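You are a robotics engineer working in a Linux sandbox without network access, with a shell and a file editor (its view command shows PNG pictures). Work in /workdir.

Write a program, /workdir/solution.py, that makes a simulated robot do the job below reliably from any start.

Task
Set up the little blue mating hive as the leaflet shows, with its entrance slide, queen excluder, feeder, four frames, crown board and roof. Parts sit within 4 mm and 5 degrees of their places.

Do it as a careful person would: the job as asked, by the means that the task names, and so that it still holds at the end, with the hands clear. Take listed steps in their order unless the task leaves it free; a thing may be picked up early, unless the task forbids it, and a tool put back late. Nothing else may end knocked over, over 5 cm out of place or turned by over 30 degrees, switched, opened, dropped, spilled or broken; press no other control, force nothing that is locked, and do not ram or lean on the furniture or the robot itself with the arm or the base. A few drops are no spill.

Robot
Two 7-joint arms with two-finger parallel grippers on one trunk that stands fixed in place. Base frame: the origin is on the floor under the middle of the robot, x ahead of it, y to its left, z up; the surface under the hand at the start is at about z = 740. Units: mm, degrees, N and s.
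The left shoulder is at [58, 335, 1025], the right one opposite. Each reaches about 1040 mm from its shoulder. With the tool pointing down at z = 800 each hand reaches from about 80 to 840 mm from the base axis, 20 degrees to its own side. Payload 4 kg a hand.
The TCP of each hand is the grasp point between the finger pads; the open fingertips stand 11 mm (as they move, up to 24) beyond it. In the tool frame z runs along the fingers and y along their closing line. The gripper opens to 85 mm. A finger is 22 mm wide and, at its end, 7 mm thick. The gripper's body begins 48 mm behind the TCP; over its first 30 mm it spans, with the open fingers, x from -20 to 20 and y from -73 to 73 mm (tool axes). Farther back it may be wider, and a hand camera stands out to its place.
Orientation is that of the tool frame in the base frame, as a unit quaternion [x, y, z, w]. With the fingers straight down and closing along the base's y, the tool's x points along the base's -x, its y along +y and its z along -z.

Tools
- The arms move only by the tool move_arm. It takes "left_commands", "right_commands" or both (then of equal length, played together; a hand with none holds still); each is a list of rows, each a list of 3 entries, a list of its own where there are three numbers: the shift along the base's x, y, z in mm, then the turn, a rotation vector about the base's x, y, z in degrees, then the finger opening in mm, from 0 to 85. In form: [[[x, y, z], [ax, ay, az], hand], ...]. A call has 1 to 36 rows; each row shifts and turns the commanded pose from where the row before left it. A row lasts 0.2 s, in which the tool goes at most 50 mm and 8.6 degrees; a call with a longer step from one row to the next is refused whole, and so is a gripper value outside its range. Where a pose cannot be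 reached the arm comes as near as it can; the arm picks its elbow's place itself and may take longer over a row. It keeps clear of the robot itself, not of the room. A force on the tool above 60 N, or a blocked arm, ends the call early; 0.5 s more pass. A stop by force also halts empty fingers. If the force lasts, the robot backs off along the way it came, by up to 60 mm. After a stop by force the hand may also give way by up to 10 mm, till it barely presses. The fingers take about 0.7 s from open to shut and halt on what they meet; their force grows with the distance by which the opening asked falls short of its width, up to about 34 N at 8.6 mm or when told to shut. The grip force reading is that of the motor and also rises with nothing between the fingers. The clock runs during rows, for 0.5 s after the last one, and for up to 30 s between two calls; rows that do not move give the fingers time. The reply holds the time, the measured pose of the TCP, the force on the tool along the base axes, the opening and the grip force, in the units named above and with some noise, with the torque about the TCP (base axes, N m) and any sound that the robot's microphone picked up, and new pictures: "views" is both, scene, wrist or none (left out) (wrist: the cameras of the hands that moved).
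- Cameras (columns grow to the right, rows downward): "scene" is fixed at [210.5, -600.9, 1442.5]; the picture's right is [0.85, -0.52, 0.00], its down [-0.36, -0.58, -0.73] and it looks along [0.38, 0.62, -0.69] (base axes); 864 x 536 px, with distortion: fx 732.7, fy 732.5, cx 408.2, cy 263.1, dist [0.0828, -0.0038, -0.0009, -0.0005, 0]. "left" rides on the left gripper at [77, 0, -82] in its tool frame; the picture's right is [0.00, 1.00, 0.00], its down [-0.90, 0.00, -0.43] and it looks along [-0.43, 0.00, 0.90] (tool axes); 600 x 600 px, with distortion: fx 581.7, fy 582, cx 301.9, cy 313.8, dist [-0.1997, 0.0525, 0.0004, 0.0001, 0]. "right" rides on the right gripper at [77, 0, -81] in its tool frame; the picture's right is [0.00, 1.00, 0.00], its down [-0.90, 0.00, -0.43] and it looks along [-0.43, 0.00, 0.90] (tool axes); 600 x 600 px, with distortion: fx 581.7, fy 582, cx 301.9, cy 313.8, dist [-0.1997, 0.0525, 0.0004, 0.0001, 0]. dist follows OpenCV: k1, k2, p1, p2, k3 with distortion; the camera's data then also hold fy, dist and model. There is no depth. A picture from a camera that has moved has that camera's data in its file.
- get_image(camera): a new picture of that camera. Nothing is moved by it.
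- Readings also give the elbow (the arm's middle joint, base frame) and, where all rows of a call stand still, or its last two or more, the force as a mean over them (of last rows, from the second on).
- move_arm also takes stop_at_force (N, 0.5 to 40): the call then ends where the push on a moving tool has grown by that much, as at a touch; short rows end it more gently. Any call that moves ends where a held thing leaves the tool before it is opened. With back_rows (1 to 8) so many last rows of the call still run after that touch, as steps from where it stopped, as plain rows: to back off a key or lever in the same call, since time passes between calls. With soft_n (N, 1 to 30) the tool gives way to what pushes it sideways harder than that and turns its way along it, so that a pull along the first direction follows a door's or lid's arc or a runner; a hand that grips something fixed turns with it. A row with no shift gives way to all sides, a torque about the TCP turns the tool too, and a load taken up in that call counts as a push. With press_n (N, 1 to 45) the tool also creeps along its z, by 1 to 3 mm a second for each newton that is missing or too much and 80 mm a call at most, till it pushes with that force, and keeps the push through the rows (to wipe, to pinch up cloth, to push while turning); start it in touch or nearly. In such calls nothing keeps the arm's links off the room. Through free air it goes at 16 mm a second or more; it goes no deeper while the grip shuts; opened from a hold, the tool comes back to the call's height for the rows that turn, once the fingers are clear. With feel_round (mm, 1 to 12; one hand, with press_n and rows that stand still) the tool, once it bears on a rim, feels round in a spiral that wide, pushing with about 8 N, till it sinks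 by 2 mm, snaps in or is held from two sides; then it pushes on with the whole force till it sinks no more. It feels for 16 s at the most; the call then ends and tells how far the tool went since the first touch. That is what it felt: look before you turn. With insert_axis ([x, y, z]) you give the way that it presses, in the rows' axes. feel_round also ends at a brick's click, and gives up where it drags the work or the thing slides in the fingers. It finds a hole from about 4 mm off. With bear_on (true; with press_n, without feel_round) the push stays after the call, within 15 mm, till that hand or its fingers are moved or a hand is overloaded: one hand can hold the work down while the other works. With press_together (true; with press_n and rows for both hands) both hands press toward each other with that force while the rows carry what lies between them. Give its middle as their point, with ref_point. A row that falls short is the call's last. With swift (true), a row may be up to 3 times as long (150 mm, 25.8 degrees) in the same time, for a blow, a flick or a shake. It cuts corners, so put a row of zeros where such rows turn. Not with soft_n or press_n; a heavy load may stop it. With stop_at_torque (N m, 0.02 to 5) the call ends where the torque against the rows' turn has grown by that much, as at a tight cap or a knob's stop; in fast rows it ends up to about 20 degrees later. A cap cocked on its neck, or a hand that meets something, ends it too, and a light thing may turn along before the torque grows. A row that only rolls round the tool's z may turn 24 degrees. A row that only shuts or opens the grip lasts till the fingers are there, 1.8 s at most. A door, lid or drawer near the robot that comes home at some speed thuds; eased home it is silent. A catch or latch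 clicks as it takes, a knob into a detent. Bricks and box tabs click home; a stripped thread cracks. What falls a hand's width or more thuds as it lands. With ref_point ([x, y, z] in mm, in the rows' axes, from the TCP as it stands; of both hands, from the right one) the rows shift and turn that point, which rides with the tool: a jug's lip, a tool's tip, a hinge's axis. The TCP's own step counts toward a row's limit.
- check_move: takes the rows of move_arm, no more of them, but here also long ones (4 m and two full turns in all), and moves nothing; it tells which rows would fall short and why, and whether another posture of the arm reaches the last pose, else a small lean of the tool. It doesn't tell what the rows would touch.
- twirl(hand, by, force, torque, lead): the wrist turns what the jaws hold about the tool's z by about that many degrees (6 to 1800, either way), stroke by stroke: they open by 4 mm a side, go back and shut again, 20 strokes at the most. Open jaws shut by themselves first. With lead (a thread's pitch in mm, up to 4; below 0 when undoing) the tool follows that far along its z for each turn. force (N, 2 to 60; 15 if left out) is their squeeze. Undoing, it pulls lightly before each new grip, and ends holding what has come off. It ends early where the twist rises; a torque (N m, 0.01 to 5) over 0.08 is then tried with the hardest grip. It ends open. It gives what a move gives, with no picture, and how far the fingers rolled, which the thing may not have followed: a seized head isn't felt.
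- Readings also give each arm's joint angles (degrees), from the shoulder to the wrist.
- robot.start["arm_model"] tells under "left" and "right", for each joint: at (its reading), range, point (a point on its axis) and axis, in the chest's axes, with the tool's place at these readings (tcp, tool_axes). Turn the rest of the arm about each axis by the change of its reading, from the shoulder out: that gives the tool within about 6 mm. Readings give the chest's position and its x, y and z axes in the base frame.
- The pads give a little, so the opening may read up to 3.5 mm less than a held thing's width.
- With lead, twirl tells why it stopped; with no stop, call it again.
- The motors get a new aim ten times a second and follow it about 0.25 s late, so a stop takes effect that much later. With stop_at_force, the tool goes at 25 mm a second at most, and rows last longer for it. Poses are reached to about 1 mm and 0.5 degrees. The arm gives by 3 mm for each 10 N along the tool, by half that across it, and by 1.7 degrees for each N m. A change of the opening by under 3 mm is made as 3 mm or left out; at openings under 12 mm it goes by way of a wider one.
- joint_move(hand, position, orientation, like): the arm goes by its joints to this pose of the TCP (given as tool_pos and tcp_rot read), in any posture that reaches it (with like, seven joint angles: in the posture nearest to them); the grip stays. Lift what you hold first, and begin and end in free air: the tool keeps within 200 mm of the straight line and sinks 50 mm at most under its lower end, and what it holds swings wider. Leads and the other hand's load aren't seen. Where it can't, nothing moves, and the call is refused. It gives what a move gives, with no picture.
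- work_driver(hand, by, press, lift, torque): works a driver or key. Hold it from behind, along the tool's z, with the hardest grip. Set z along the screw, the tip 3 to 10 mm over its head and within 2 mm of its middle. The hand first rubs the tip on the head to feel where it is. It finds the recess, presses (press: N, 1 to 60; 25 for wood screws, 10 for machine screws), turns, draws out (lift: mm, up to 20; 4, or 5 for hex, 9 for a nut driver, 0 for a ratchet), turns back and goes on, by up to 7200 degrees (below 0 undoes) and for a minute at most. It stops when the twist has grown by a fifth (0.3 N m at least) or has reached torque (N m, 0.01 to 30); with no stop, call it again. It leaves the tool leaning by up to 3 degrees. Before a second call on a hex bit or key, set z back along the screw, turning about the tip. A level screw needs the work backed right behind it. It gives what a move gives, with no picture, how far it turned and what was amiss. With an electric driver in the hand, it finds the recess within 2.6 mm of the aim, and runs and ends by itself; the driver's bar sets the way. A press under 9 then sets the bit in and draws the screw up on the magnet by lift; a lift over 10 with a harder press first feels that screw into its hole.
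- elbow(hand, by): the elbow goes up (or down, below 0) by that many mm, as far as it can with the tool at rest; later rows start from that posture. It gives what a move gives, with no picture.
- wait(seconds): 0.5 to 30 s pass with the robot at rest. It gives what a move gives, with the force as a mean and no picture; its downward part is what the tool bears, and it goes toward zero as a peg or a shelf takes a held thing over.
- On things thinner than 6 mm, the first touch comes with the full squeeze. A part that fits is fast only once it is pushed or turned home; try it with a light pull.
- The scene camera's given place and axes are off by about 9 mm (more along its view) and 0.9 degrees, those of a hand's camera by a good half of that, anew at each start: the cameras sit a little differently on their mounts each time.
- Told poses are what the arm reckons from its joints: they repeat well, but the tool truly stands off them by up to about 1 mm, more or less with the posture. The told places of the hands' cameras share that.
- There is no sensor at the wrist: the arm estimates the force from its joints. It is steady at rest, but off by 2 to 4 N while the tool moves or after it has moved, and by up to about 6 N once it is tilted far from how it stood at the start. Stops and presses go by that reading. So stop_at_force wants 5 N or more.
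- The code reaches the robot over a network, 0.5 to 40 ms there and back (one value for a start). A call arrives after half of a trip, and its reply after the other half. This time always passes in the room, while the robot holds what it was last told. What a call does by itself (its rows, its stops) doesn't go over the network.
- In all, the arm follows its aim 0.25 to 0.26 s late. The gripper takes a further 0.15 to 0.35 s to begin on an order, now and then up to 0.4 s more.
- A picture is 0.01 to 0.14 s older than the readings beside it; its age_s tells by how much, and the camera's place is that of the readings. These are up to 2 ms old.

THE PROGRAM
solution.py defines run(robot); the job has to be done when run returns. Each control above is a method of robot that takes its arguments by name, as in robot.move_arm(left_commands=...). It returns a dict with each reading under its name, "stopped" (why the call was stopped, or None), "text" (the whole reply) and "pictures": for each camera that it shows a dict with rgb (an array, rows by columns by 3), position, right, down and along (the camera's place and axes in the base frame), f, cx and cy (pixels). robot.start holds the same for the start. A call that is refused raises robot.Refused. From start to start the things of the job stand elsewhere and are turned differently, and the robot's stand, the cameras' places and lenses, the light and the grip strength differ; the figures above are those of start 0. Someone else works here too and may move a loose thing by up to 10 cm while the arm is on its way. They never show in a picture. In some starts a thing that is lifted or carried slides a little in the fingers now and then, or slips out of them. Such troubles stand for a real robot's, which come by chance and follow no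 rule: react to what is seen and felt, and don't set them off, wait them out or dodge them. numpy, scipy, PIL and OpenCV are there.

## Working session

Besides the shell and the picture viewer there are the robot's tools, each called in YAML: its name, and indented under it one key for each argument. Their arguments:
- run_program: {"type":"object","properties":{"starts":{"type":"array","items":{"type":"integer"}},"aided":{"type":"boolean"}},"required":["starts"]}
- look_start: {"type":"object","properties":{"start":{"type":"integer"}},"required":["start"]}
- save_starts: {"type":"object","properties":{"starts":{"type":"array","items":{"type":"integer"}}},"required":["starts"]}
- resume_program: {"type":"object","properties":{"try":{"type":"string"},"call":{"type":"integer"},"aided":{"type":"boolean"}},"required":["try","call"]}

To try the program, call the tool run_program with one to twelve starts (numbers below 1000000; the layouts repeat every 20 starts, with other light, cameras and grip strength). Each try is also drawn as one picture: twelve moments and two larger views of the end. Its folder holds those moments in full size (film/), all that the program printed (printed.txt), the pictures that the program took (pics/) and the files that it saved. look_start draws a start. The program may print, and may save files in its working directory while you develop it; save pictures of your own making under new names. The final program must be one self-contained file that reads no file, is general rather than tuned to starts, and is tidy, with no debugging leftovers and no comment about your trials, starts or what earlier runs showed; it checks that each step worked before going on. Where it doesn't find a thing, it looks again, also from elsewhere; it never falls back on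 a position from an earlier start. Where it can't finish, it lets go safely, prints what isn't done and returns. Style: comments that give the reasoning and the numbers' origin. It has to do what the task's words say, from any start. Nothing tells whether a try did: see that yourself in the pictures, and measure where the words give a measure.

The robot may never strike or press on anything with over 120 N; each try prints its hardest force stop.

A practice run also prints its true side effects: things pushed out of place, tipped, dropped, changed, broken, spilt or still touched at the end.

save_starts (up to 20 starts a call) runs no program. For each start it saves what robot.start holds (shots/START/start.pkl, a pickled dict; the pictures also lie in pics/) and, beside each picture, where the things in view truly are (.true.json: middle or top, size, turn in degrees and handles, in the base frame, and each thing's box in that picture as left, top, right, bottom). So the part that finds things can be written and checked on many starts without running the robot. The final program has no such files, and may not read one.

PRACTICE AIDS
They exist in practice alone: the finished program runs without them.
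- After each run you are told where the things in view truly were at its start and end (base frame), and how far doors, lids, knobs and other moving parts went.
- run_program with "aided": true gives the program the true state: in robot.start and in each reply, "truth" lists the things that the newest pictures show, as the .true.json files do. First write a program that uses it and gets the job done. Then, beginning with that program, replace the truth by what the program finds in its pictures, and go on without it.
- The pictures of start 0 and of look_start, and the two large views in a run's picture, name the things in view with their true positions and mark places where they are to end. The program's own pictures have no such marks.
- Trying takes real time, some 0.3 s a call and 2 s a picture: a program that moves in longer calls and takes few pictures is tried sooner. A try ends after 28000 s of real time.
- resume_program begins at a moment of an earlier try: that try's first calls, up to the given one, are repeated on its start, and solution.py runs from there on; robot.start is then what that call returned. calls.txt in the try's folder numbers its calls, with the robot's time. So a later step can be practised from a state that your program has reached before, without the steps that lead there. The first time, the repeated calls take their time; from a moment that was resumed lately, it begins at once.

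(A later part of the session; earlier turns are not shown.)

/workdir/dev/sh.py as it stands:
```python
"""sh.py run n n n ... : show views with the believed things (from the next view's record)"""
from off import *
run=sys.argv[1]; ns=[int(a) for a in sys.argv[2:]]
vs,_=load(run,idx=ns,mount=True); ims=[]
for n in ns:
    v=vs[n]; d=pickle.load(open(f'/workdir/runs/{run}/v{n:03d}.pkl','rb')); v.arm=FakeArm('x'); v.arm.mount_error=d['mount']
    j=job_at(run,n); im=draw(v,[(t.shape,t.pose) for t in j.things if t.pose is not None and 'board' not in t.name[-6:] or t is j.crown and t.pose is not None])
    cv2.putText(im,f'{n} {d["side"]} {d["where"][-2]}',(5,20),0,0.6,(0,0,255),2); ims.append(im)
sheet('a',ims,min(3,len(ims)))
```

View /workdir/tmp/a.png

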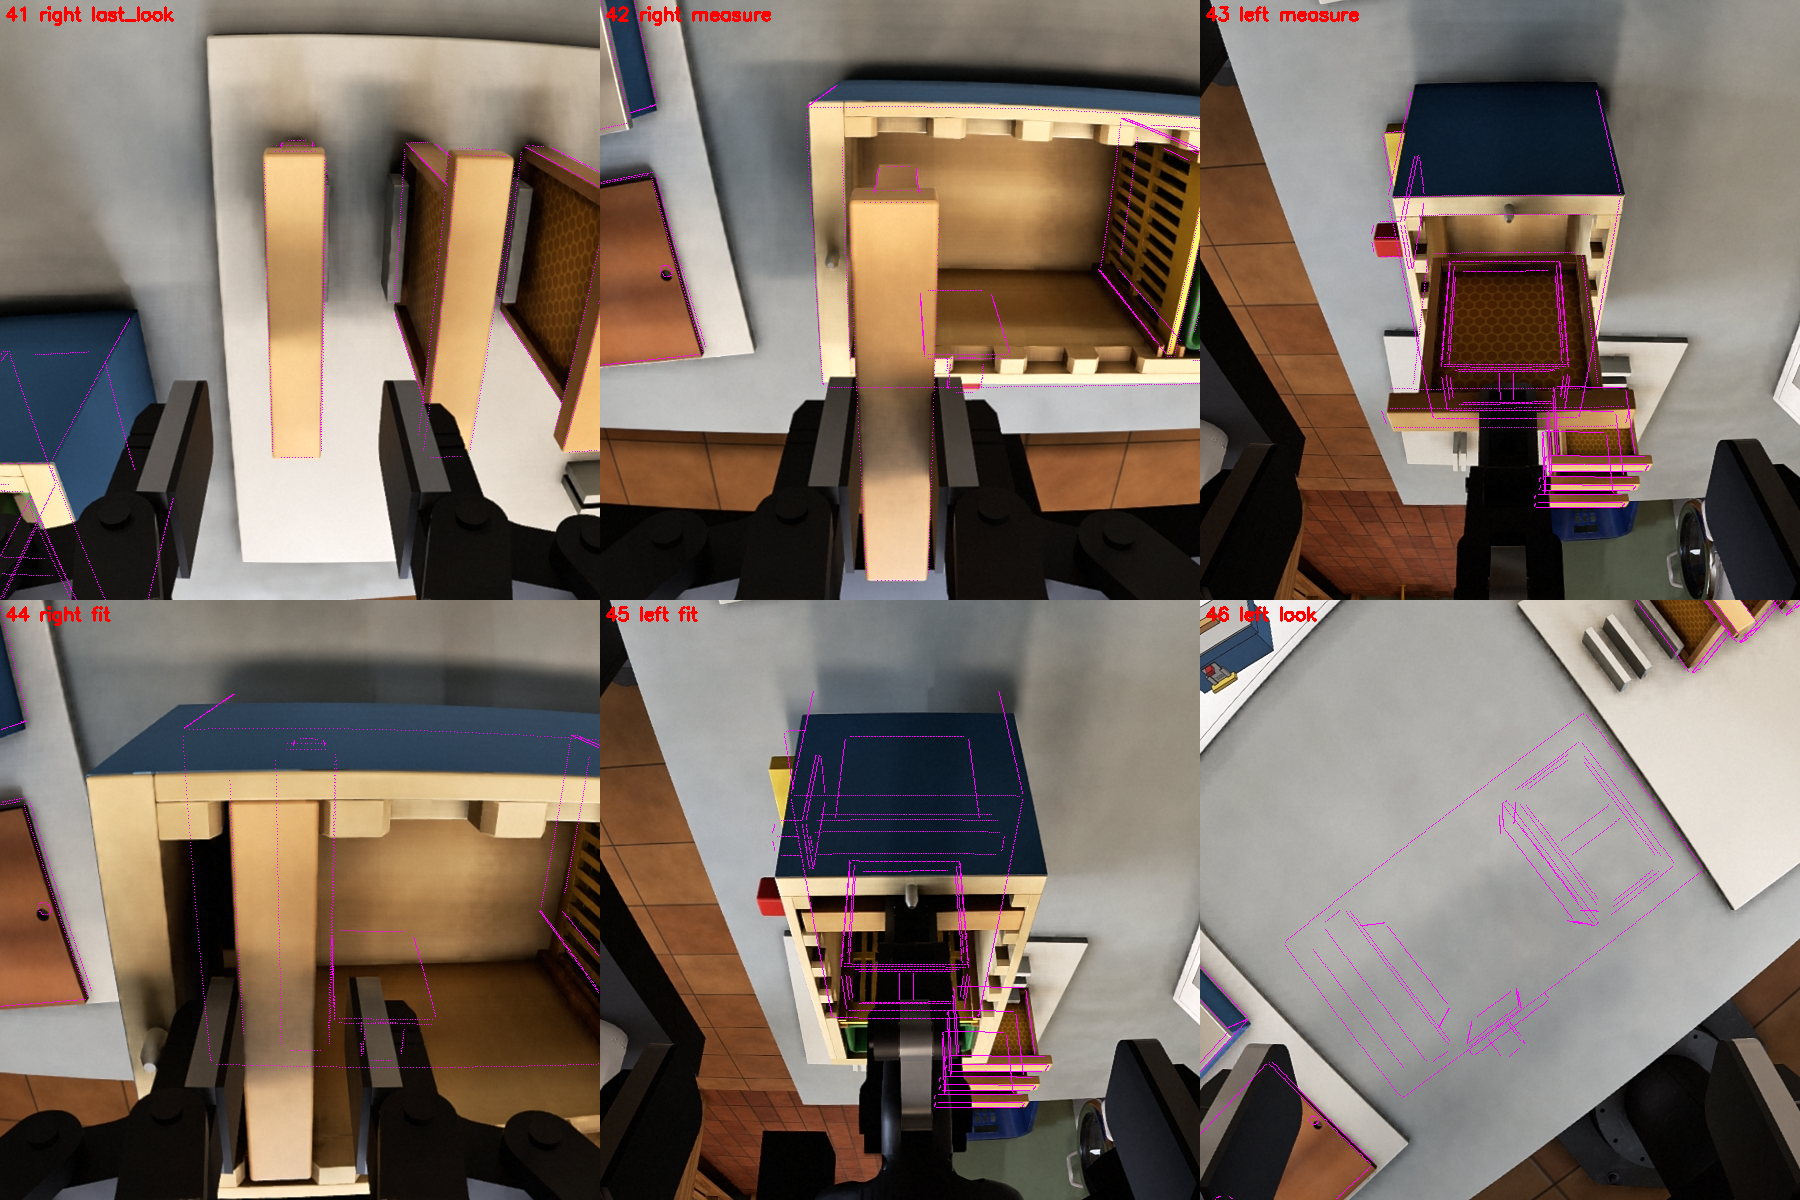

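```bash
cd /workdir; grep -n "choose_grip frame" runs/014_start4/log.txt | head -3; awk '/choose_grip frame/{f=1} f' runs/014_start4/log.txt | grep -v " no  .* spot" | cut -c1-220 | head -90
```

```text
113:[271 614s] choose_grip frame right grip[15] w16 at [  0.    0.  104.3] z[0.0, 0.0, -1.0] lean 0 0.1cpu
126:[312 672s] choose_grip frame right grip[15] w16 at [  0.    0.  104.3] z[0.0, 0.0, -1.0] lean 0 0.0cpu
136:[341 716s] choose_grip frame right grip[15] w16 at [  0.    0.  104.3] z[0.0, 0.0, -1.0] lean 0 0.0cpu
[271 614s] choose_grip frame right grip[15] w16 at [  0.    0.  104.3] z[0.0, 0.0, -1.0] lean 0 0.1cpu
[273 619s]     OK  frame (603.0 -191.5 747.4 y-88.2 l0.2) 0.94/0.90 moved [-0.2 -0.5  0. ] [ 0. -0. -0.] v70 last_look
[281 626s] shut_on frame opening 16.0 F[-0.4 -0.8  0.1] 0.0cpu
[286 634s]     OK  hive (469.1 -2.4 740.2 y-90.6 l0.0) 0.87/0.55 moved [ 0.2 -0.3  0.2] [ 0.  0. -0.] v72 see_hive
[286 634s]     OK  frame (470.5 73.2 860.6 y-90.8 l0.3) 0.94/0.99 moved [ 0.9 -0.5 -4.8] [-0.  -0.1 -0.4] v72 <genexpr>
[291 638s]     OK  hive (469.1 -2.3 740.2 y-90.6 l0.1) 0.91/0.36 moved [-0.1  0.   0.2] [0.1 0.1 0. ] v74 see_hive
[291 638s]     OK  frame (469.6 74.5 864.9 y-90.4 l0.2) 0.95/1.00 moved [ 0.2  0.3 -0.1] [ 0.1 -0.1  0. ] v74 <genexpr>
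[298 655s]     OK  hive (468.9 -1.6 739.9 y-90.6 l0.2) 0.92/0.97 moved [-0.7 -0.1 -0.1] [-0.1  0.2  0. ] v76 see_hive
[298 655s]     OK  frame (469.9 72.8 865.7 y89.6 l0.3) 0.87/0.98 moved [-0.8 -0.7 -1. ] [-0.2  0.4  0.2] v76 <genexpr>
[307 669s] let_go frame over seat -0.2 F [ 0.  -0.7  2.6]
[312 672s]     OK  hive (469.0 -1.6 740.0 y-90.5 l0.2) 0.93/0.58 moved [ 0.   0.1 -0. ] [-0.1  0.2  0. ] v78 see_hive
[312 672s]     OK  frame (469.6 76.1 761.4 y89.1 l1.3) 0.91/0.98 moved [1.7 0.  0.6] [ 0.  -1.4 -0.2] v78 check_seat
[312 672s] check_seat frame SEATED=True [(array([1.7, 0.1, 0.4]), array([ 0.3, -1.3, -0.4]))] 0.1cpu
[312 672s] choose_grip frame right grip[15] w16 at [  0.    0.  104.3] z[0.0, 0.0, -1.0] lean 0 0.0cpu
[314 681s] swing_to right True 0.0cpu
[316 682s]     OK  frame (604.5 -241.1 747.3 y-88.1 l0.3) 0.91/0.92 moved [-0.4 -0.8 -0.3] [-0.1 -0.1  0.1] v79 last_look
[322 689s] shut_on frame opening 16.0 F[ 0.7  0.  -0.6] 0.0cpu
[327 701s]     OK  hive (469.2 -2.4 740.4 y-90.6 l0.0) 0.94/0.29 moved [0.8 0.2 0.4] [ 0.  -0.  -0.1] v81 see_hive
[327 701s]     OK  frame (470.6 42.2 865.2 y-91.0 l0.2) 0.92/1.00 moved [ 1.  -0.  -0.8] [-0.2  0.1 -0.5] v81 <genexpr>
[336 712s] let_go frame over seat -0.1 F [0.3 1.3 2.7]
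[341 716s]     OK  hive (469.1 -1.9 740.1 y-90.6 l0.0) 0.94/0.27 moved [-0.4 -0.2  0.1] [ 0.  0. -0.] v83 see_hive
[341 716s]     OK  frame (469.8 41.8 762.2 y-90.3 l0.9) 0.94/0.86 moved [ 1.  -0.6  1.2] [ 0.  -1.1  0.3] v83 check_seat
[341 716s] check_seat frame SEATED=True [(array([1.3, 0.2, 1.2]), array([ 0.1, -0.9,  0.3]))] 0.1cpu
[341 716s] choose_grip frame right grip[15] w16 at [  0.    0.  104.3] z[0.0, 0.0, -1.0] lean 0 0.0cpu
[343 720s]     OK  frame (606.5 -292.2 746.9 y-88.2 l0.2) 0.94/0.94 moved [ 0.  -0.6 -0.3] [ 0.1 -0.1  0.1] v84 last_look
[350 727s] STOP right stopped in row 4 (right hand): the force on the tool changed by as much as was asked; the commanded pose now lies on the row's line, as far along as t [ 0.2 -2.3 -0.1] ['shut_on', 'feel_to', '_move'
[351 728s] PRINT Trying again: the grip on the frame failed: stopped in row 4 (right hand): the force on the tool changed by as much as was asked; the commanded pose now lies on the row's line, as far along as the tool g
[357 741s]     OK  frame (607.3 -292.0 747.4 y-88.2 l0.2) 0.93/0.96 moved [-0.1  0.8  0.5] [-0.  -0.1 -0. ] v87 find
[363 757s]     OK  frame (607.3 -292.3 747.3 y-88.2 l0.5) 0.90/0.95 moved [ 0.3 -0.  -0.1] [-0.  -0.3  0. ] v90 confirm
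[363 757s] check_seat frame SEATED=False [(array([302.8, 141.5, -13.7]), array([ 0.1, -0.5,  2.5]))] 3.3cpu
[363 757s] choose_grip frame right grip[15] w16 at [  0.    0.  104.3] z[0.0, 0.0, -1.0] lean 1 0.0cpu
[365 764s]     OK  frame (606.9 -292.7 747.3 y-88.1 l0.5) 0.90/0.96 moved [ 0.3 -0.3  0. ] [0. 0. 0.] v91 last_look
[372 771s] SHORT right [ 0.5 -0.2  5. ] [4.1, 42.0, -0.5, 81.0, 1.6, 56.3, -3.7] (array([ 4.3, 42.7,  0. , 80.8,  0.6, 56.5, -2.8]), np.float64(44.51220290793291)) ['pick', 'g', 'shut_on', 'feel_to']
[373 772s] PRINT Trying again: the grip on the frame failed: it fell short
[379 786s]     OK  frame (607.2 -292.2 747.3 y-88.2 l0.2) 0.93/0.97 moved [-0.5  0.3 -0.1] [-0.   0.3 -0.1] v94 find
[385 801s]     OK  frame (607.4 -292.4 747.3 y-88.2 l0.6) 0.91/0.92 moved [0.2 0.2 0. ] [ 0.1 -0.4 -0. ] v97 confirm
[385 801s] check_seat frame SEATED=False [(array([302.9, 141.6, -13.7]), array([ 0.2, -0.5,  2.5]))] 0.5cpu
[385 801s] choose_grip frame right grip[15] w16 at [  0.    0.  104.3] z[0.0, 0.0, -1.0] lean 1 0.0cpu
[387 805s]     OK  frame (607.1 -292.6 747.3 y-88.2 l0.6) 0.90/0.96 moved [ 0.2 -0.3  0. ] [ 0. -0.  0.] v98 last_look
[394 813s] STOP right stopped in row 4 (right hand): the force on the tool changed by as much as was asked; the commanded pose now lies on the row's line, as far along as t [ 0.3 -0.8  0.4] ['shut_on', 'feel_to', '_move'
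[395 814s] PRINT Trying again: the grip on the frame failed: stopped in row 4 (right hand): the force on the tool changed by as much as was asked; the commanded pose now lies on the row's line, as far along as the tool g
[401 827s]     OK  frame (607.3 -292.0 746.8 y-88.2 l0.1) 0.92/0.96 moved [-0.6  0.2 -0.5] [-0.1  0.4 -0.1] v101 find
[407 842s]     OK  frame (607.4 -292.3 747.2 y-88.2 l0.5) 0.91/0.96 moved [0.2 0.1 0.4] [ 0.1 -0.4  0. ] v104 confirm
[407 842s] check_seat frame SEATED=False [(array([302.8, 141.6, -13.8]), array([ 0.1, -0.5,  2.5]))] 3.3cpu
[407 842s] choose_grip frame right grip[15] w16 at [  0.    0.  104.3] z[0.0, 0.0, -1.0] lean 1 0.0cpu
[409 850s]     OK  frame (607.0 -291.8 747.3 y-88.1 l0.4) 0.93/0.98 moved [-0.4 -0.4  0. ] [-0.   0.1  0. ] v105 last_look
[416 857s] STOP right stopped in row 4 (right hand): the force on the tool changed by as much as was asked; the commanded pose now lies on the row's line, as far along as t [ 1.7 -0.2  0. ] ['shut_on', 'feel_to', '_move'
[417 859s] PRINT Trying again: the grip on the frame failed: stopped in row 4 (right hand): the force on the tool changed by as much as was asked; the commanded pose now lies on the row's line, as far along as the tool g
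[423 872s]     OK  frame (607.4 -292.0 747.3 y-88.2 l0.2) 0.93/0.97 moved [ 0.2  0.4 -0. ] [-0.   0.2 -0.1] v108 find
[429 887s]     OK  frame (607.2 -292.5 747.2 y-88.2 l0.6) 0.91/0.96 moved [ 0.4 -0.2 -0.1] [ 0.1 -0.4  0. ] v111 confirm
[429 887s] check_seat frame SEATED=False [(array([303. , 141.4, -13.8]), array([ 0.1, -0.5,  2.4]))] 3.2cpu
[429 887s] choose_grip frame right grip[15] w16 at [  0.    0.  104.3] z[0.0, 0.0, -1.0] lean 1 0.0cpu
[431 894s]     OK  frame (607.1 -292.3 747.3 y-88.2 l0.6) 0.92/0.98 moved [-0.2 -0.1  0. ] [0. 0. 0.] v112 last_look
[438 901s] STOP right stopped in row 4 (right hand): the force on the tool changed by as much as was asked; the commanded pose now lies on the row's line, as far along as t [ 0.4 -0.1 -1.1] ['shut_on', 'feel_to', '_move'
[439 902s] PRINT Trying again: the grip on the frame failed: stopped in row 4 (right hand): the force on the tool changed by as much as was asked; the commanded pose now lies on the row's line, as far along as the tool g
[445 916s]     OK  frame (607.1 -292.3 747.3 y-88.2 l0.3) 0.91/0.97 moved [0.  0.1 0. ] [-0.   0.3 -0. ] v115 find
[451 932s]     OK  frame (607.2 -292.0 747.2 y-88.2 l0.4) 0.91/0.95 moved [-0.3  0.  -0.1] [ 0.  -0.1 -0. ] v118 confirm
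[451 932s] check_seat frame SEATED=False [(array([302.5, 141.3, -13.8]), array([ 0.1, -0.4,  2.4]))] 3.1cpu
[451 932s] choose_grip frame right grip[15] w16 at [  0.    0.  104.3] z[0.0, 0.0, -1.0] lean 0 0.0cpu
[453 939s]     OK  frame (606.9 -292.1 747.2 y-88.1 l0.4) 0.94/0.98 moved [ 0.1 -0.3  0. ] [0.  0.  0.1] v119 last_look
[460 946s] STOP right stopped in row 4 (right hand): the force on the tool changed by as much as was asked; the commanded pose now lies on the row's line, as far along as t [ 0.3 -0.7  0.3] ['shut_on', 'feel_to', '_move'
[461 947s] PRINT Trying again: the grip on the frame failed: stopped in row 4 (right hand): the force on the tool changed by as much as was asked; the commanded pose now lies on the row's line, as far along as the tool g
[467 961s]     OK  frame (607.1 -292.1 747.3 y-88.2 l0.2) 0.92/0.96 moved [0.  0.2 0.1] [-0.1  0.2 -0. ] v122 find
[473 976s]     OK  frame (607.3 -292.1 747.1 y-88.2 l0.4) 0.90/0.96 moved [ 0.   0.2 -0.2] [ 0.  -0.2 -0. ] v125 confirm
[473 976s] check_seat frame SEATED=False [(array([302.6, 141.5, -13.9]), array([ 0.1, -0.4,  2.4]))] 3.2cpu
[473 976s] choose_grip frame right grip[15] w16 at [  0.    0.  104.3] z[0.0, 0.0, -1.0] lean 0 0.0cpu
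[475 984s]     OK  frame (606.7 -292.4 747.1 y-88.1 l0.5) 0.90/0.96 moved [ 0.2 -0.6 -0. ] [ 0.1 -0.1  0.1] v126 last_look
[482 991s] STOP right stopped in row 4 (right hand): the force on the tool changed by as much as was asked; the commanded pose now lies on the row's line, as far along as t [1.1 0.  0.2] ['shut_on', 'feel_to', '_move']
[483 992s] PRINT Trying again: the grip on the frame failed: stopped in row 4 (right hand): the force on the tool changed by as much as was asked; the commanded pose now lies on the row's line, as far along as the tool g
[489 1006s]     OK  frame (607.1 -292.3 747.5 y-88.2 l0.4) 0.92/0.97 moved [-0.1  0.4  0.4] [-0.1  0.1 -0.1] v129 find
[495 1021s]     OK  frame (607.3 -292.0 747.3 y-88.2 l0.3) 0.90/0.97 moved [-0.2  0.2 -0.2] [ 0.1  0.1 -0. ] v132 confirm
[495 1021s] check_seat frame SEATED=False [(array([302.5, 141.5, -13.7]), array([ 0.1, -0.2,  2.4]))] 3.1cpu
[495 1021s] choose_grip frame right grip[15] w16 at [  0.    0.  104.3] z[0.0, 0.0, -1.0] lean 0 0.0cpu
[497 1028s]     OK  frame (607.0 -291.9 747.3 y-88.2 l0.3) 0.92/0.96 moved [-0.1 -0.3  0. ] [ 0. -0.  0.] v133 last_look
[504 1034s] STOP right stopped in row 4 (right hand): the force on the tool changed by as much as was asked; the commanded pose now lies on the row's line, as far along as t [ 0.8 -0.4  0.7] ['shut_on', 'feel_to', '_move
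[505 1036s] PRINT Trying again: the grip on the frame failed: stopped in row 4 (right hand): the force on the tool changed by as much as was asked; the commanded pose now lies on the row's line, as far along as the tool 
[511 1049s]     OK  frame (607.2 -291.8 747.2 y-88.2 l0.1) 0.92/0.96 moved [-0.1  0.2 -0.1] [-0.1  0.2 -0. ] v136 find
[517 1064s]     OK  frame (607.2 -292.1 747.2 y-88.2 l0.4) 0.90/0.96 moved [0.3 0.  0.1] [ 0.  -0.3  0. ] v139 confirm
[517 1064s] check_seat frame SEATED=False [(array([302.6, 141.4, -13.8]), array([ 0.1, -0.3,  2.5]))] 3.0cpu
[517 1064s] choose_grip frame right grip[15] w16 at [  0.    0.  104.3] z[0.0, 0.0, -1.0] lean 0 0.0cpu
[519 1071s]     OK  frame (606.9 -291.8 747.2 y-88.1 l0.4) 0.90/0.94 moved [-0.3 -0.3  0. ] [0.  0.  0.1] v140 last_look
[526 1079s] STOP right stopped in row 4 (right hand): the force on the tool changed by as much as was asked; the commanded pose now lies on the row's line, as far along as t [ 0.6 -0.1 -0.4] ['shut_on', 'feel_to', '_move
[527 1080s] PRINT Trying again: the grip on the frame failed: stopped in row 4 (right hand): the force on the tool changed by as much as was asked; the commanded pose now lies on the row's line, as far along as the tool 
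[533 1093s]     OK  frame (607.2 -291.9 747.1 y-88.2 l0.2) 0.92/0.96 moved [ 0.   0.3 -0.1] [ 0.   0.2 -0.1] v143 find
[539 1108s]     OK  frame (607.1 -292.1 747.2 y-88.2 l0.4) 0.90/0.96 moved [ 0.3 -0.1  0.1] [-0.  -0.2  0. ] v146 confirm
[539 1108s] check_seat frame SEATED=False [(array([302.6, 141.3, -13.8]), array([ 0.1, -0.4,  2.5]))] 3.1cpu
[539 1108s] choose_grip frame right grip[15] w16 at [  0.    0.  104.3] z[0.0, 0.0, -1.0] lean 0 0.0cpu
[541 1116s]     OK  frame (607.0 -292.4 747.2 y-88.1 l0.4) 0.91/0.96 moved [ 0.2 -0.2  0. ] [0.  0.  0.1] v147 last_look
[548 1122s] SHORT right [0.1 0.1 5.8] [3.9, 42.2, -0.7, 80.6, 1.3, 56.9, -3.1] (array([ 4.2, 42.7,  0. , 80.8,  0.5, 56.5, -2.6]), np.float64(44.469137822350845)) ['pick', 'g', 'shut_on', 'feel_to']
[549 1123s] PRINT Trying again: the grip on the frame failed: it fell short
```

```bash
cd /workdir; grep -n "STOP\|TEXT\|PRINT" runs/014_start4/log.txt | cut -c1-260 | head -20; grep -n "left the tool" -B6 -A3 runs/014_start4/moves.txt | cut -c1-260
```

```text
28:[74 192s] STOP right stopped in row 5 (right hand): the held thing left the tool; the commanded pose is now the measured one [ 1.6 -0.8 -0.1] ['go', 'travel', '_move']
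29:[74 192s] PRINT Trying again: the right arm was stopped: stopped in row 5 (right hand): the held thing left the tool; the commanded pose is now the measured one
59:[134 370s] STOP left stopped in row 5 (left hand): the held thing left the tool; the commanded pose is now the measured one [-0.8 -2.3  0.7] ['go', 'travel', '_move']
60:[134 370s] PRINT Trying again: the left arm was stopped: stopped in row 5 (left hand): the held thing left the tool; the commanded pose is now the measured one
78:[163 443s] STOP right stopped in row 5 (right hand): the force on the tool changed by as much as was asked; the commanded pose now lies on the row's line, as far along as t [ 1.8 -0.6  2.6] ['put_down', 'feel_to', '_move']
138:[350 727s] STOP right stopped in row 4 (right hand): the force on the tool changed by as much as was asked; the commanded pose now lies on the row's line, as far along as t [ 0.2 -2.3 -0.1] ['shut_on', 'feel_to', '_move']
139:[351 728s] PRINT Trying again: the grip on the frame failed: stopped in row 4 (right hand): the force on the tool changed by as much as was asked; the commanded pose now lies on the row's line, as far along as the tool got
146:[373 772s] PRINT Trying again: the grip on the frame failed: it fell short
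152:[394 813s] STOP right stopped in row 4 (right hand): the force on the tool changed by as much as was asked; the commanded pose now lies on the row's line, as far along as t [ 0.3 -0.8  0.4] ['shut_on', 'feel_to', '_move']
153:[395 814s] PRINT Trying again: the grip on the frame failed: stopped in row 4 (right hand): the force on the tool changed by as much as was asked; the commanded pose now lies on the row's line, as far along as the tool got
159:[416 857s] STOP right stopped in row 4 (right hand): the force on the tool changed by as much as was asked; the commanded pose now lies on the row's line, as far along as t [ 1.7 -0.2  0. ] ['shut_on', 'feel_to', '_move']
160:[417 859s] PRINT Trying again: the grip on the frame failed: stopped in row 4 (right hand): the force on the tool changed by as much as was asked; the commanded pose now lies on the row's line, as far along as the tool got
166:[438 901s] STOP right stopped in row 4 (right hand): the force on the tool changed by as much as was asked; the commanded pose now lies on the row's line, as far along as t [ 0.4 -0.1 -1.1] ['shut_on', 'feel_to', '_move']
167:[439 902s] PRINT Trying again: the grip on the frame failed: stopped in row 4 (right hand): the force on the tool changed by as much as was asked; the commanded pose now lies on the row's line, as far along as the tool got
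173:[460 946s] STOP right stopped in row 4 (right hand): the force on the tool changed by as much as was asked; the commanded pose now lies on the row's line, as far along as t [ 0.3 -0.7  0.3] ['shut_on', 'feel_to', '_move']
174:[461 947s] PRINT Trying again: the grip on the frame failed: stopped in row 4 (right hand): the force on the tool changed by as much as was asked; the commanded pose now lies on the row's line, as far along as the tool got
180:[482 991s] STOP right stopped in row 4 (right hand): the force on the tool changed by as much as was asked; the commanded pose now lies on the row's line, as far along as t [1.1 0.  0.2] ['shut_on', 'feel_to', '_move']
181:[483 992s] PRINT Trying again: the grip on the frame failed: stopped in row 4 (right hand): the force on the tool changed by as much as was asked; the commanded pose now lies on the row's line, as far along as the tool got
187:[504 1034s] STOP right stopped in row 4 (right hand): the force on the tool changed by as much as was asked; the commanded pose now lies on the row's line, as far along as t [ 0.8 -0.4  0.7] ['shut_on', 'feel_to', '_move']
188:[505 1036s] PRINT Trying again: the grip on the frame failed: stopped in row 4 (right hand): the force on the tool changed by as much as was asked; the commanded pose now lies on the row's line, as far along as the tool got
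70-      err [ 0.9  0.4 -0.7] 0.4deg
71-69 t185.4 right [ 499.8 -433.4  803.4] J[-9, 38, 6, 104, -6, 39, 17] dJ6 F[ 1.3 -0.9 -0.7] open 50.2 jaw 50 ['shut_on', 'feel_to', '_move']  
72-70 t186.3 right [ 500.1 -432.7  793.9] J[-8, 38, 7, 105, -6, 37, 16] dJ7 F[ 1.1 -0.7  0. ] open 50.2 jaw 50 ['shut_on', 'feel_to', '_move']  
73-71 t187.6 right [ 499.2 -433.7  775.8] J[-9, 40, 6, 105, -6, 34, 17] dJ7 F[1.8 0.4 0.2] open 50.2 jaw 50 ['shut_on', 'feel_to', '_move']  
74-72 t189.3 right [ 499.4 -433.8  776.1] J[-9, 40, 6, 105, -6, 34, 17] dJ7 F[1.7 0.3 0.2] open 39.9 jaw 0 ['shut_on', 'grip', '_move']  
75-73 t190.6 right [ 499.  -433.9  806.3] J[-9, 37, 7, 104, -5, 39, 16] dJ7 F[ 0.9  0.2 -1. ] open 39.9 jaw 0 ['fetch', 'take', '_move']  
76:74 t192.2 right [ 500.7 -420.8  894.8] J[-8, 29, 7, 99, -5, 54, 13] dJ7 F[ 1.6 -0.8 -0.1] open 16.3 jaw 0 ['go', 'travel', '_move'] stopped in row 5 (right hand): the held thing left the tool; the commanded pose is now the measured one 
77-      err [-117.1 -425.2  -22.5] 87.1deg
78-75 t194.3 right [ 463.4 -413.2 1072. ] J[-4, -3, 8, 110, 1, 48, -1] dJ8 F[ 1.3  2.9 -0.9] open 85.1 jaw 85.0 ['go', 'travel', '_move']  
79-      err [-0.3  0.4  0.9] 0.3deg
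--
131-130 t361.9 right [ 403.5 -238.3 1049.2] J[8, 3, 1, 103, -10, 69, -73] dJ1 F[ 0.9 -0.1 -1.3] open 85.1 jaw 85.0 ['rest', 'travel', '_move']  
132-      err [  3.5 231.7  -0.8] 69.7deg
133-131 t362.6 right [ 403.6 -238.2 1049.2] J[8, 4, 1, 103, -10, 69, -73] dJ1 F[ 0.9 -0.1 -1.3] open 85.1 jaw 85.0 ['rest', 'travel', '_move']  
134-132 t368.1 right [ 400.5 -470.8 1049.6] J[-19, 9, 4, 96, -1, 75, 24] dJ4 F[0.3 0.5 0.1] open 85.1 jaw 85.0 ['rest', 'travel', 'g']  
135-133 t369.1 right [ 400.2 -469.5 1051.1] J[-19, 8, 4, 96, -1, 75, 23] dJ4 F[-0.1 -0.6  1.5] open 85.1 jaw 85.0 ['rest', 'travel', '_move']  
136-      err [0.2 0.5 1.1] 0.2deg
137:134 t370.5 left [ 512.5 -347.6  894.5] J[65, 62, -9, 48, 55, 53, -78] dJ9 F[-0.8 -2.3  0.7] open 0.0 jaw 0 ['go', 'travel', '_move'] stopped in row 5 (left hand): the held thing left the tool; the commanded pose is now the measured one 
138-      err [ 142.5 -391.4  -42.3] 169.5deg
139-135 t378.0 left [ 400.5  469.2 1050.3] J[-19, 9, 4, 96, -1, 75, 23] dJ4 F[-0.2 -2.2 -0.1] open 0.0 jaw 0 ['rest', 'travel', '_move']  
140-      err [ 0.5 -0.8  0.3] 0.2deg
```

```bash
cd /workdir; grep -nE "^(34[0-9]|35[0-2]|37[0-3]|31[6-9]|32[0-3]) " -A1 runs/014_start4/moves.txt | grep -v '^--' | cut -c1-200; sed -n 22,85p runs/014_start4/log.txt | cut -c1-170; cd dev; python3 sh.py 014_start4 79 84 85 86 87 91
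```

```text
365:317 t683.4 right [ 604.7 -241.6  901.4] J[8, 40, -1, 76, 0, 64, -7] dJ1 F[-0.5  0.  -2.7] open 38.0 jaw 38 ['shut_on', 'settle', '_move']  
366:318 t684.4 right [ 604.2 -241.7  883.6] J[8, 41, -1, 78, 0, 62, -7] dJ1 F[ 0.3 -1.2 -0.5] open 38.0 jaw 38 ['g', 'shut_on', '_move']  
367:319 t685.1 right [ 604.4 -241.5  879.3] J[8, 41, -1, 78, 0, 61, -7] dJ1 F[ 0.1 -1.1  0.2] open 38.0 jaw 38 ['shut_on', 'feel_to', '_move']  
368:320 t686.0 right [ 604.2 -242.1  869.3] J[8, 42, -1, 79, 0, 60, -7] dJ1 F[-0.3 -0.9 -0.2] open 38.0 jaw 38 ['shut_on', 'feel_to', '_move']  
369:321 t687.3 right [ 604.9 -241.9  852.5] J[8, 43, -1, 80, 0, 57, -7] dJ1 F[ 1.3  0.3 -0.5] open 38.0 jaw 38 ['shut_on', 'feel_to', '_move']  
370-      err [ 0.3 -0.3  0.9] 0.1deg
371:322 t688.7 right [ 604.8 -241.6  852.3] J[8, 43, -1, 80, 1, 57, -8] dJ1 F[ 0.7  0.  -0.6] open 16.0 jaw 0 ['shut_on', 'grip', '_move']  
372:323 t690.0 right [ 604.7 -241.8  882.3] J[8, 41, -1, 78, 1, 61, -7] dJ1 F[-0.6  0.1 -1.5] open 16.0 jaw 0 ['fetch', 'take', '_move']  
373-324 t695.3 left [ 420.1  154.5 1034.2] J[17, 4, 9, 110, -27, 56, -105] dJ9 F[ 0.1 -1.8 -0.3] open 85.1 jaw 85.0 ['go', 'travel', '_move']  
397:342 t719.6 right [ 607.5 -292.2  901.6] J[3, 40, -1, 76, 1, 64, -2] dJ1 F[ 1.1 -0.8 -0.7] open 38.0 jaw 38 ['go', 'travel', '_move']  
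398:344 t721.3 right [ 606.  -291.   901.6] J[4, 39, -1, 78, 1, 63, -3] dJ1 F[ 0.5 -0.8  0. ] open 38.0 jaw 38 ['shut_on', 'settle', '_move']  
399-      err [-0.1  0.7  0.4] 0.5deg
400:345 t722.0 right [ 606.2 -292.7  901.1] J[3, 39, -1, 78, 1, 63, -3] dJ1 F[ 0.8 -2.1 -0.6] open 38.0 jaw 38 ['shut_on', 'settle', '_move']  
401-      err [ 0.1 -1.  -0.1] 0.3deg
402:346 t722.7 right [ 605.6 -291.1  900.8] J[3, 39, -1, 77, 1, 64, -3] dJ1 F[-0.3 -0.9 -2.4] open 38.0 jaw 38 ['shut_on', 'settle', '_move']  
403-      err [-0.5  0.6 -0.4] 0.4deg
404:347 t723.7 right [ 606.3 -292.   882.8] J[3, 40, -1, 79, 1, 60, -3] dJ1 F[ 0.5 -0.2 -1. ] open 38.0 jaw 38 ['g', 'shut_on', '_move']  
405:348 t724.4 right [ 606.3 -291.4  879.3] J[3, 40, -1, 79, 1, 60, -3] dJ1 F[ 1.  -0.9  0.6] open 38.0 jaw 38 ['shut_on', 'feel_to', '_move']  
406-      err [0.  0.6 0.5] 0.1deg
407:349 t725.5 right [ 606.  -292.3  868.8] J[3, 41, -1, 80, 1, 58, -3] dJ1 F[ 1.  -0.8 -1.4] open 38.0 jaw 38 ['shut_on', 'feel_to', '_move']  
408:350 t727.1 right [ 606.4 -291.7  857.3] J[4, 42, -1, 80, 1, 58, -3] dJ1 F[ 0.2 -2.3 -0.1] open 38.0 jaw 38 ['shut_on', 'feel_to', '_move'] stopped in row 4 (right hand): the force on the tool chan
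409-      err [0.1 0.2 6.1] 0.3deg
410:351 t728.4 right [ 606.7 -291.8  907.5] J[3, 39, -1, 76, 1, 65, -3] dJ1 F[-0.4 -1.2 -1.3] open 38.0 jaw 38 ['g', 'shut_on', '_move']  
411:352 t731.3 right [ 574.5 -294.1 1070.8] J[1, 11, -3, 94, 0, 49, 0] dJ3 F[-1.2  0.7 -3. ] open 85.1 jaw 85.0 ['go', 'travel', '_move']  
412-      err [-0.6  0.1 -0.3] 0.3deg
429:370 t768.8 right [ 606.7 -291.6  879.5] J[4, 41, -1, 79, 1, 60, -3] dJ1 F[ 0.5 -0.2 -1.2] open 38.4 jaw 38 ['shut_on', 'feel_to', '_move']  
430:371 t769.7 right [ 607.6 -291.1  869.4] J[4, 42, -1, 79, 1, 59, -3] dJ1 F[-0.2 -0.1  0.2] open 38.4 jaw 38 ['shut_on', 'feel_to', '_move']  
431-      err [ 0.7  0.5 -0.2] 0.1deg
432:372 t771.0 right [ 607.2 -291.9  856.6] J[4, 42, 0, 81, 2, 56, -4] dJ0 F[-0.3  0.4  5.9] open 38.8 jaw 38 ['shut_on', 'feel_to', '_move']  
433-      err [ 0.5 -0.2  5. ] 0.8deg
434:373 t772.5 right [ 605.9 -292.1  902.4] J[4, 39, -1, 78, 1, 63, -3] dJ1 F[-0.1 -0.8 -1. ] open 38.4 jaw 38 ['g', 'shut_on', '_move']  
435-      err [-0.7 -1.1 -4.2] 0.3deg
[61 174s]     OK  hive (469.4 -2.4 740.1 y-90.5 l0.1) 0.96/0.68 moved [ 1.2 -0.5  0.1] [ 0.  -0.1 -0.2] v19 confirm
[61 174s] meeting (621.3 12.3 839.3 y-166.6 l14.3) grip[8] w16 at [  0.  -25.6  73.8] z[0.0, 0.57, -0.82] 0.3cpu
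[61 174s] choose_grip entrance slide right grip[257] w40 at [ 0.  15.1 37.5] z[0.0, -0.94, -0.34] lean 0 0.9cpu
[64 181s]     OK  entrance slide (529.4 -434.8 748.8 y-92.0 l70.0) 0.94/0.50 moved [ 0.1 -0.1  0.6] [ 0.1 -0.1  0. ] v20 last_look
[72 189s] shut_on entrance slide opening 39.9 F[1.7 0.3 0.2] 0.0cpu
[73 191s] meeting (621.3 12.3 839.3 y-166.6 l14.3) grip[8] w16 at [  0.  -25.6  73.8] z[0.0, 0.57, -0.82] 0.2cpu
[74 192s] STOP right stopped in row 5 (right hand): the held thing left the tool; the commanded pose is now the measured one [ 1.6 -0.8 -0.1] ['go', 'travel', '_move']
[74 192s] PRINT Trying again: the right arm was stopped: stopped in row 5 (right hand): the held thing left the tool; the commanded pose is now the measured one
[80 204s]     no  entrance slide (539.0 -418.1 857.8 y-91.2 l90.3) 0.26/0.50 moved [ -4.4  -6.5 -11. ] [20.6  2.3  0.4] v23 find
[80 204s]     OK  entrance slide (473.6 -340.4 734.8 y-107.8 l75.0) 0.71/0.89 moved [ -75.7 -147.4   11.7] [-143.6    0.6  -18.8] v23 spot
[86 226s]     no  entrance slide (473.5 -341.2 731.9 y-107.0 l72.6) 0.61/0.91 moved [ 0.8  2.8 -0.5] [ 2.4 -0.8 -0. ] v26 confirm
[92 245s]     OK  entrance slide (473.4 -343.4 733.6 y-105.5 l74.9) 0.75/0.85 moved [2.9 1.3 0.5] [ 0.2 -2.5 -0.8] v29 find
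[94 254s] swing_to right True 0.0cpu
[100 265s]     no  entrance slide (474.0 -343.7 731.4 y-105.3 l71.4) 0.64/0.86 moved [0.1 2.3 0. ] [ 3.5 -0.1  0.5] v32 confirm
[106 285s]     no  entrance slide (472.0 -339.6 737.8 y-107.3 l77.7) 0.68/0.82 moved [-3.2 -4.7 -1.3] [-2.9  2.   0.7] v35 find
[106 285s]     no  entrance slide (472.0 -336.6 740.3 y-109.7 l79.9) 0.65/0.84 moved [-6.1 -7.3 -1.3] [-5.   4.5  1.2] v35 spot
[106 285s]     no  entrance slide (590.6 -382.9 757.2 y-110.2 l94.3) 0.67/0.50 moved [  6.8   9.5 125.4] [168.9  12.4  -9.2] v35 spot
[106 285s]     no  entrance slide (587.9 -378.5 781.0 y-95.9 l106.8) 0.63/0.50 moved [  3.6 -14.4 127.9] [-170.6  -51.3    1. ] v35 spot
[106 285s]     no  entrance slide (472.0 -336.6 740.3 y-109.7 l79.9) 0.65/0.84 moved [-6.1 -7.3 -1.3] [-5.   4.5  1.2] v35 spot
[106 285s]     no  entrance slide (590.6 -382.9 757.2 y-110.2 l94.3) 0.67/0.50 moved [  6.8   9.5 125.4] [168.9  12.4  -9.2] v35 spot
[106 285s]     no  entrance slide (587.9 -378.5 781.0 y-95.9 l106.8) 0.63/0.50 moved [  3.6 -14.4 127.9] [-170.6  -51.3    1. ] v35 spot
[106 285s]     OK  entrance slide (587.9 -375.5 771.8 y73.3 l109.3) 0.92/0.84 moved [  0.6  -5.8 124.7] [   1.1 -178.4   -6.5] v35 spot
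[112 321s]     OK  entrance slide (587.7 -375.8 772.6 y73.4 l109.7) 0.87/0.96 moved [-0.4 -0.8 -0.2] [-0.4 -0.3  0.4] v38 confirm
[112 321s] check_seat entrance slide SEATED=False [] 46.4cpu
[112 321s] meeting None 0.4cpu
[112 321s] meeting None 0.4cpu
[112 321s] meeting None 0.4cpu
[112 321s] meeting None 0.4cpu
[112 321s] meeting None 0.4cpu
[112 321s] meeting None 0.4cpu
[112 321s] choose_grip entrance slide left grip[28] w16 at [  0.  -29.8  70.8] z[0.0, 0.91, -0.42] lean 45 2.8cpu
[116 339s]     OK  entrance slide (587.4 -376.0 772.5 y73.5 l109.6) 0.89/0.96 moved [-0.3  0.1  0.3] [ 0.1 -0.3  0.6] v39 last_look
[124 348s] shut_on entrance slide opening 16.0 F[-0.1 -0.4  4.9] 0.0cpu
[126 353s] SHORT right [  22.2 -192.2   -4.7] [-2.9, 3.5, -4.2, 103.1, -7.4, 69.7, -54.5] (array([  25.6,    6.6,    0. ,  100.4,  -15.5,   65. , -130.9]), np.float64(44.
[128 358s] swing_to right True 0.0cpu
[130 362s] SHORT right [  3.5 231.7  -0.8] [7.6, 3.4, 0.6, 103.4, -9.5, 68.6, -73.0] (array([-22.4,   8.7,   0. ,  96.2,   0. ,  75. ,  22.4]), np.float64(41.977617225606
[132 368s] swing_to right True 0.0cpu
[134 370s] STOP left stopped in row 5 (left hand): the held thing left the tool; the commanded pose is now the measured one [-0.8 -2.3  0.7] ['go', 'travel', '_move']
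[134 370s] PRINT Trying again: the left arm was stopped: stopped in row 5 (left hand): the held thing left the tool; the commanded pose is now the measured one
[141 390s]     no  entrance slide (577.2 -373.4 879.1 y91.5 l92.7) 0.37/0.16 moved [-6.1  7.5 10.3] [ 17.  -18.   -4.9] v42 find
[141 390s]     OK  entrance slide (559.7 -370.2 748.3 y91.0 l90.0) 0.88/0.81 moved [-10.9 125.1  70.1] [ 19.3 -18.1  -2. ] v42 spot
[147 412s]     OK  entrance slide (559.4 -370.3 748.3 y91.0 l90.4) 0.86/0.88 moved [-0.2 -0.   0.3] [-0.4  0.   0.3] v45 confirm
[147 412s] check_seat entrance slide SEATED=False [] 9.7cpu
[147 412s] meeting None 0.4cpu
[147 412s] meeting None 0.4cpu
[147 412s] meeting None 0.5cpu
[147 412s] meeting None 0.4cpu
[147 412s] meeting None 0.5cpu
[147 412s] meeting None 0.4cpu
[147 412s] meeting None 0.5cpu
[147 412s] meeting None 0.4cpu
[147 412s] meeting None 0.5cpu
[147 412s] meeting None 0.4cpu
[147 412s] choose_grip None 4.6cpu
[150 425s]     OK  entrance slide (559.2 -370.2 749.1 y91.4 l90.2) 0.89/0.90 moved [ 0.1 -0.8  0.2] [ 0.2 -0.4  0.6] v46 last_look
[158 434s] shut_on entrance slide opening 16.0 F[ 0.3 -0.7  1. ] 0.0cpu
[163 443s] STOP right stopped in row 5 (right hand): the force on the tool changed by as much as was asked; the commanded pose now lies on the row's line, as far along as
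[163 443s] let_go entrance slide over seat -2.5 F [ 1.8 -0.6  2.6]
[172 459s]     OK  entrance slide (536.7 -367.2 749.9 y152.5 l91.7) 0.86/0.80 moved [ 2.6 -0.5 -0.2] [-1.3 -1.2 -1. ] v49 find
[178 477s]     OK  entrance slide (538.2 -367.9 747.7 y151.0 l89.9) 0.89/0.89 moved [-1.6  2.2  0. ] [ 1.8  1.6 -0. ] v52 confirm
[178 477s] choose_grip entrance slide right grip[13] w16 at [  0.  -27.8  71.9] z[0.0, 0.7, -0.71] lean 45 0.0cpu
[181 484s]     OK  entrance slide (537.9 -368.0 748.6 y150.9 l89.0) 0.90/0.89 moved [ 0.2 -0.9  0.2] [ 0.9  0.1 -0.5] v53 last_look
[189 493s] shut_on entrance slide opening 16.0 F[ 2.1  0.6 -2.4] 0.0cpu
[193 510s] SHORT right [-73.8  33.7 -13.8] [38.8, 26.4, -18.7, 99.8, -4.1, 48.1, -90.8] (array([  76. ,   26.6,    0. ,  114.1,   64.9,   49.2, -125.6]), np.float64(30.85
```

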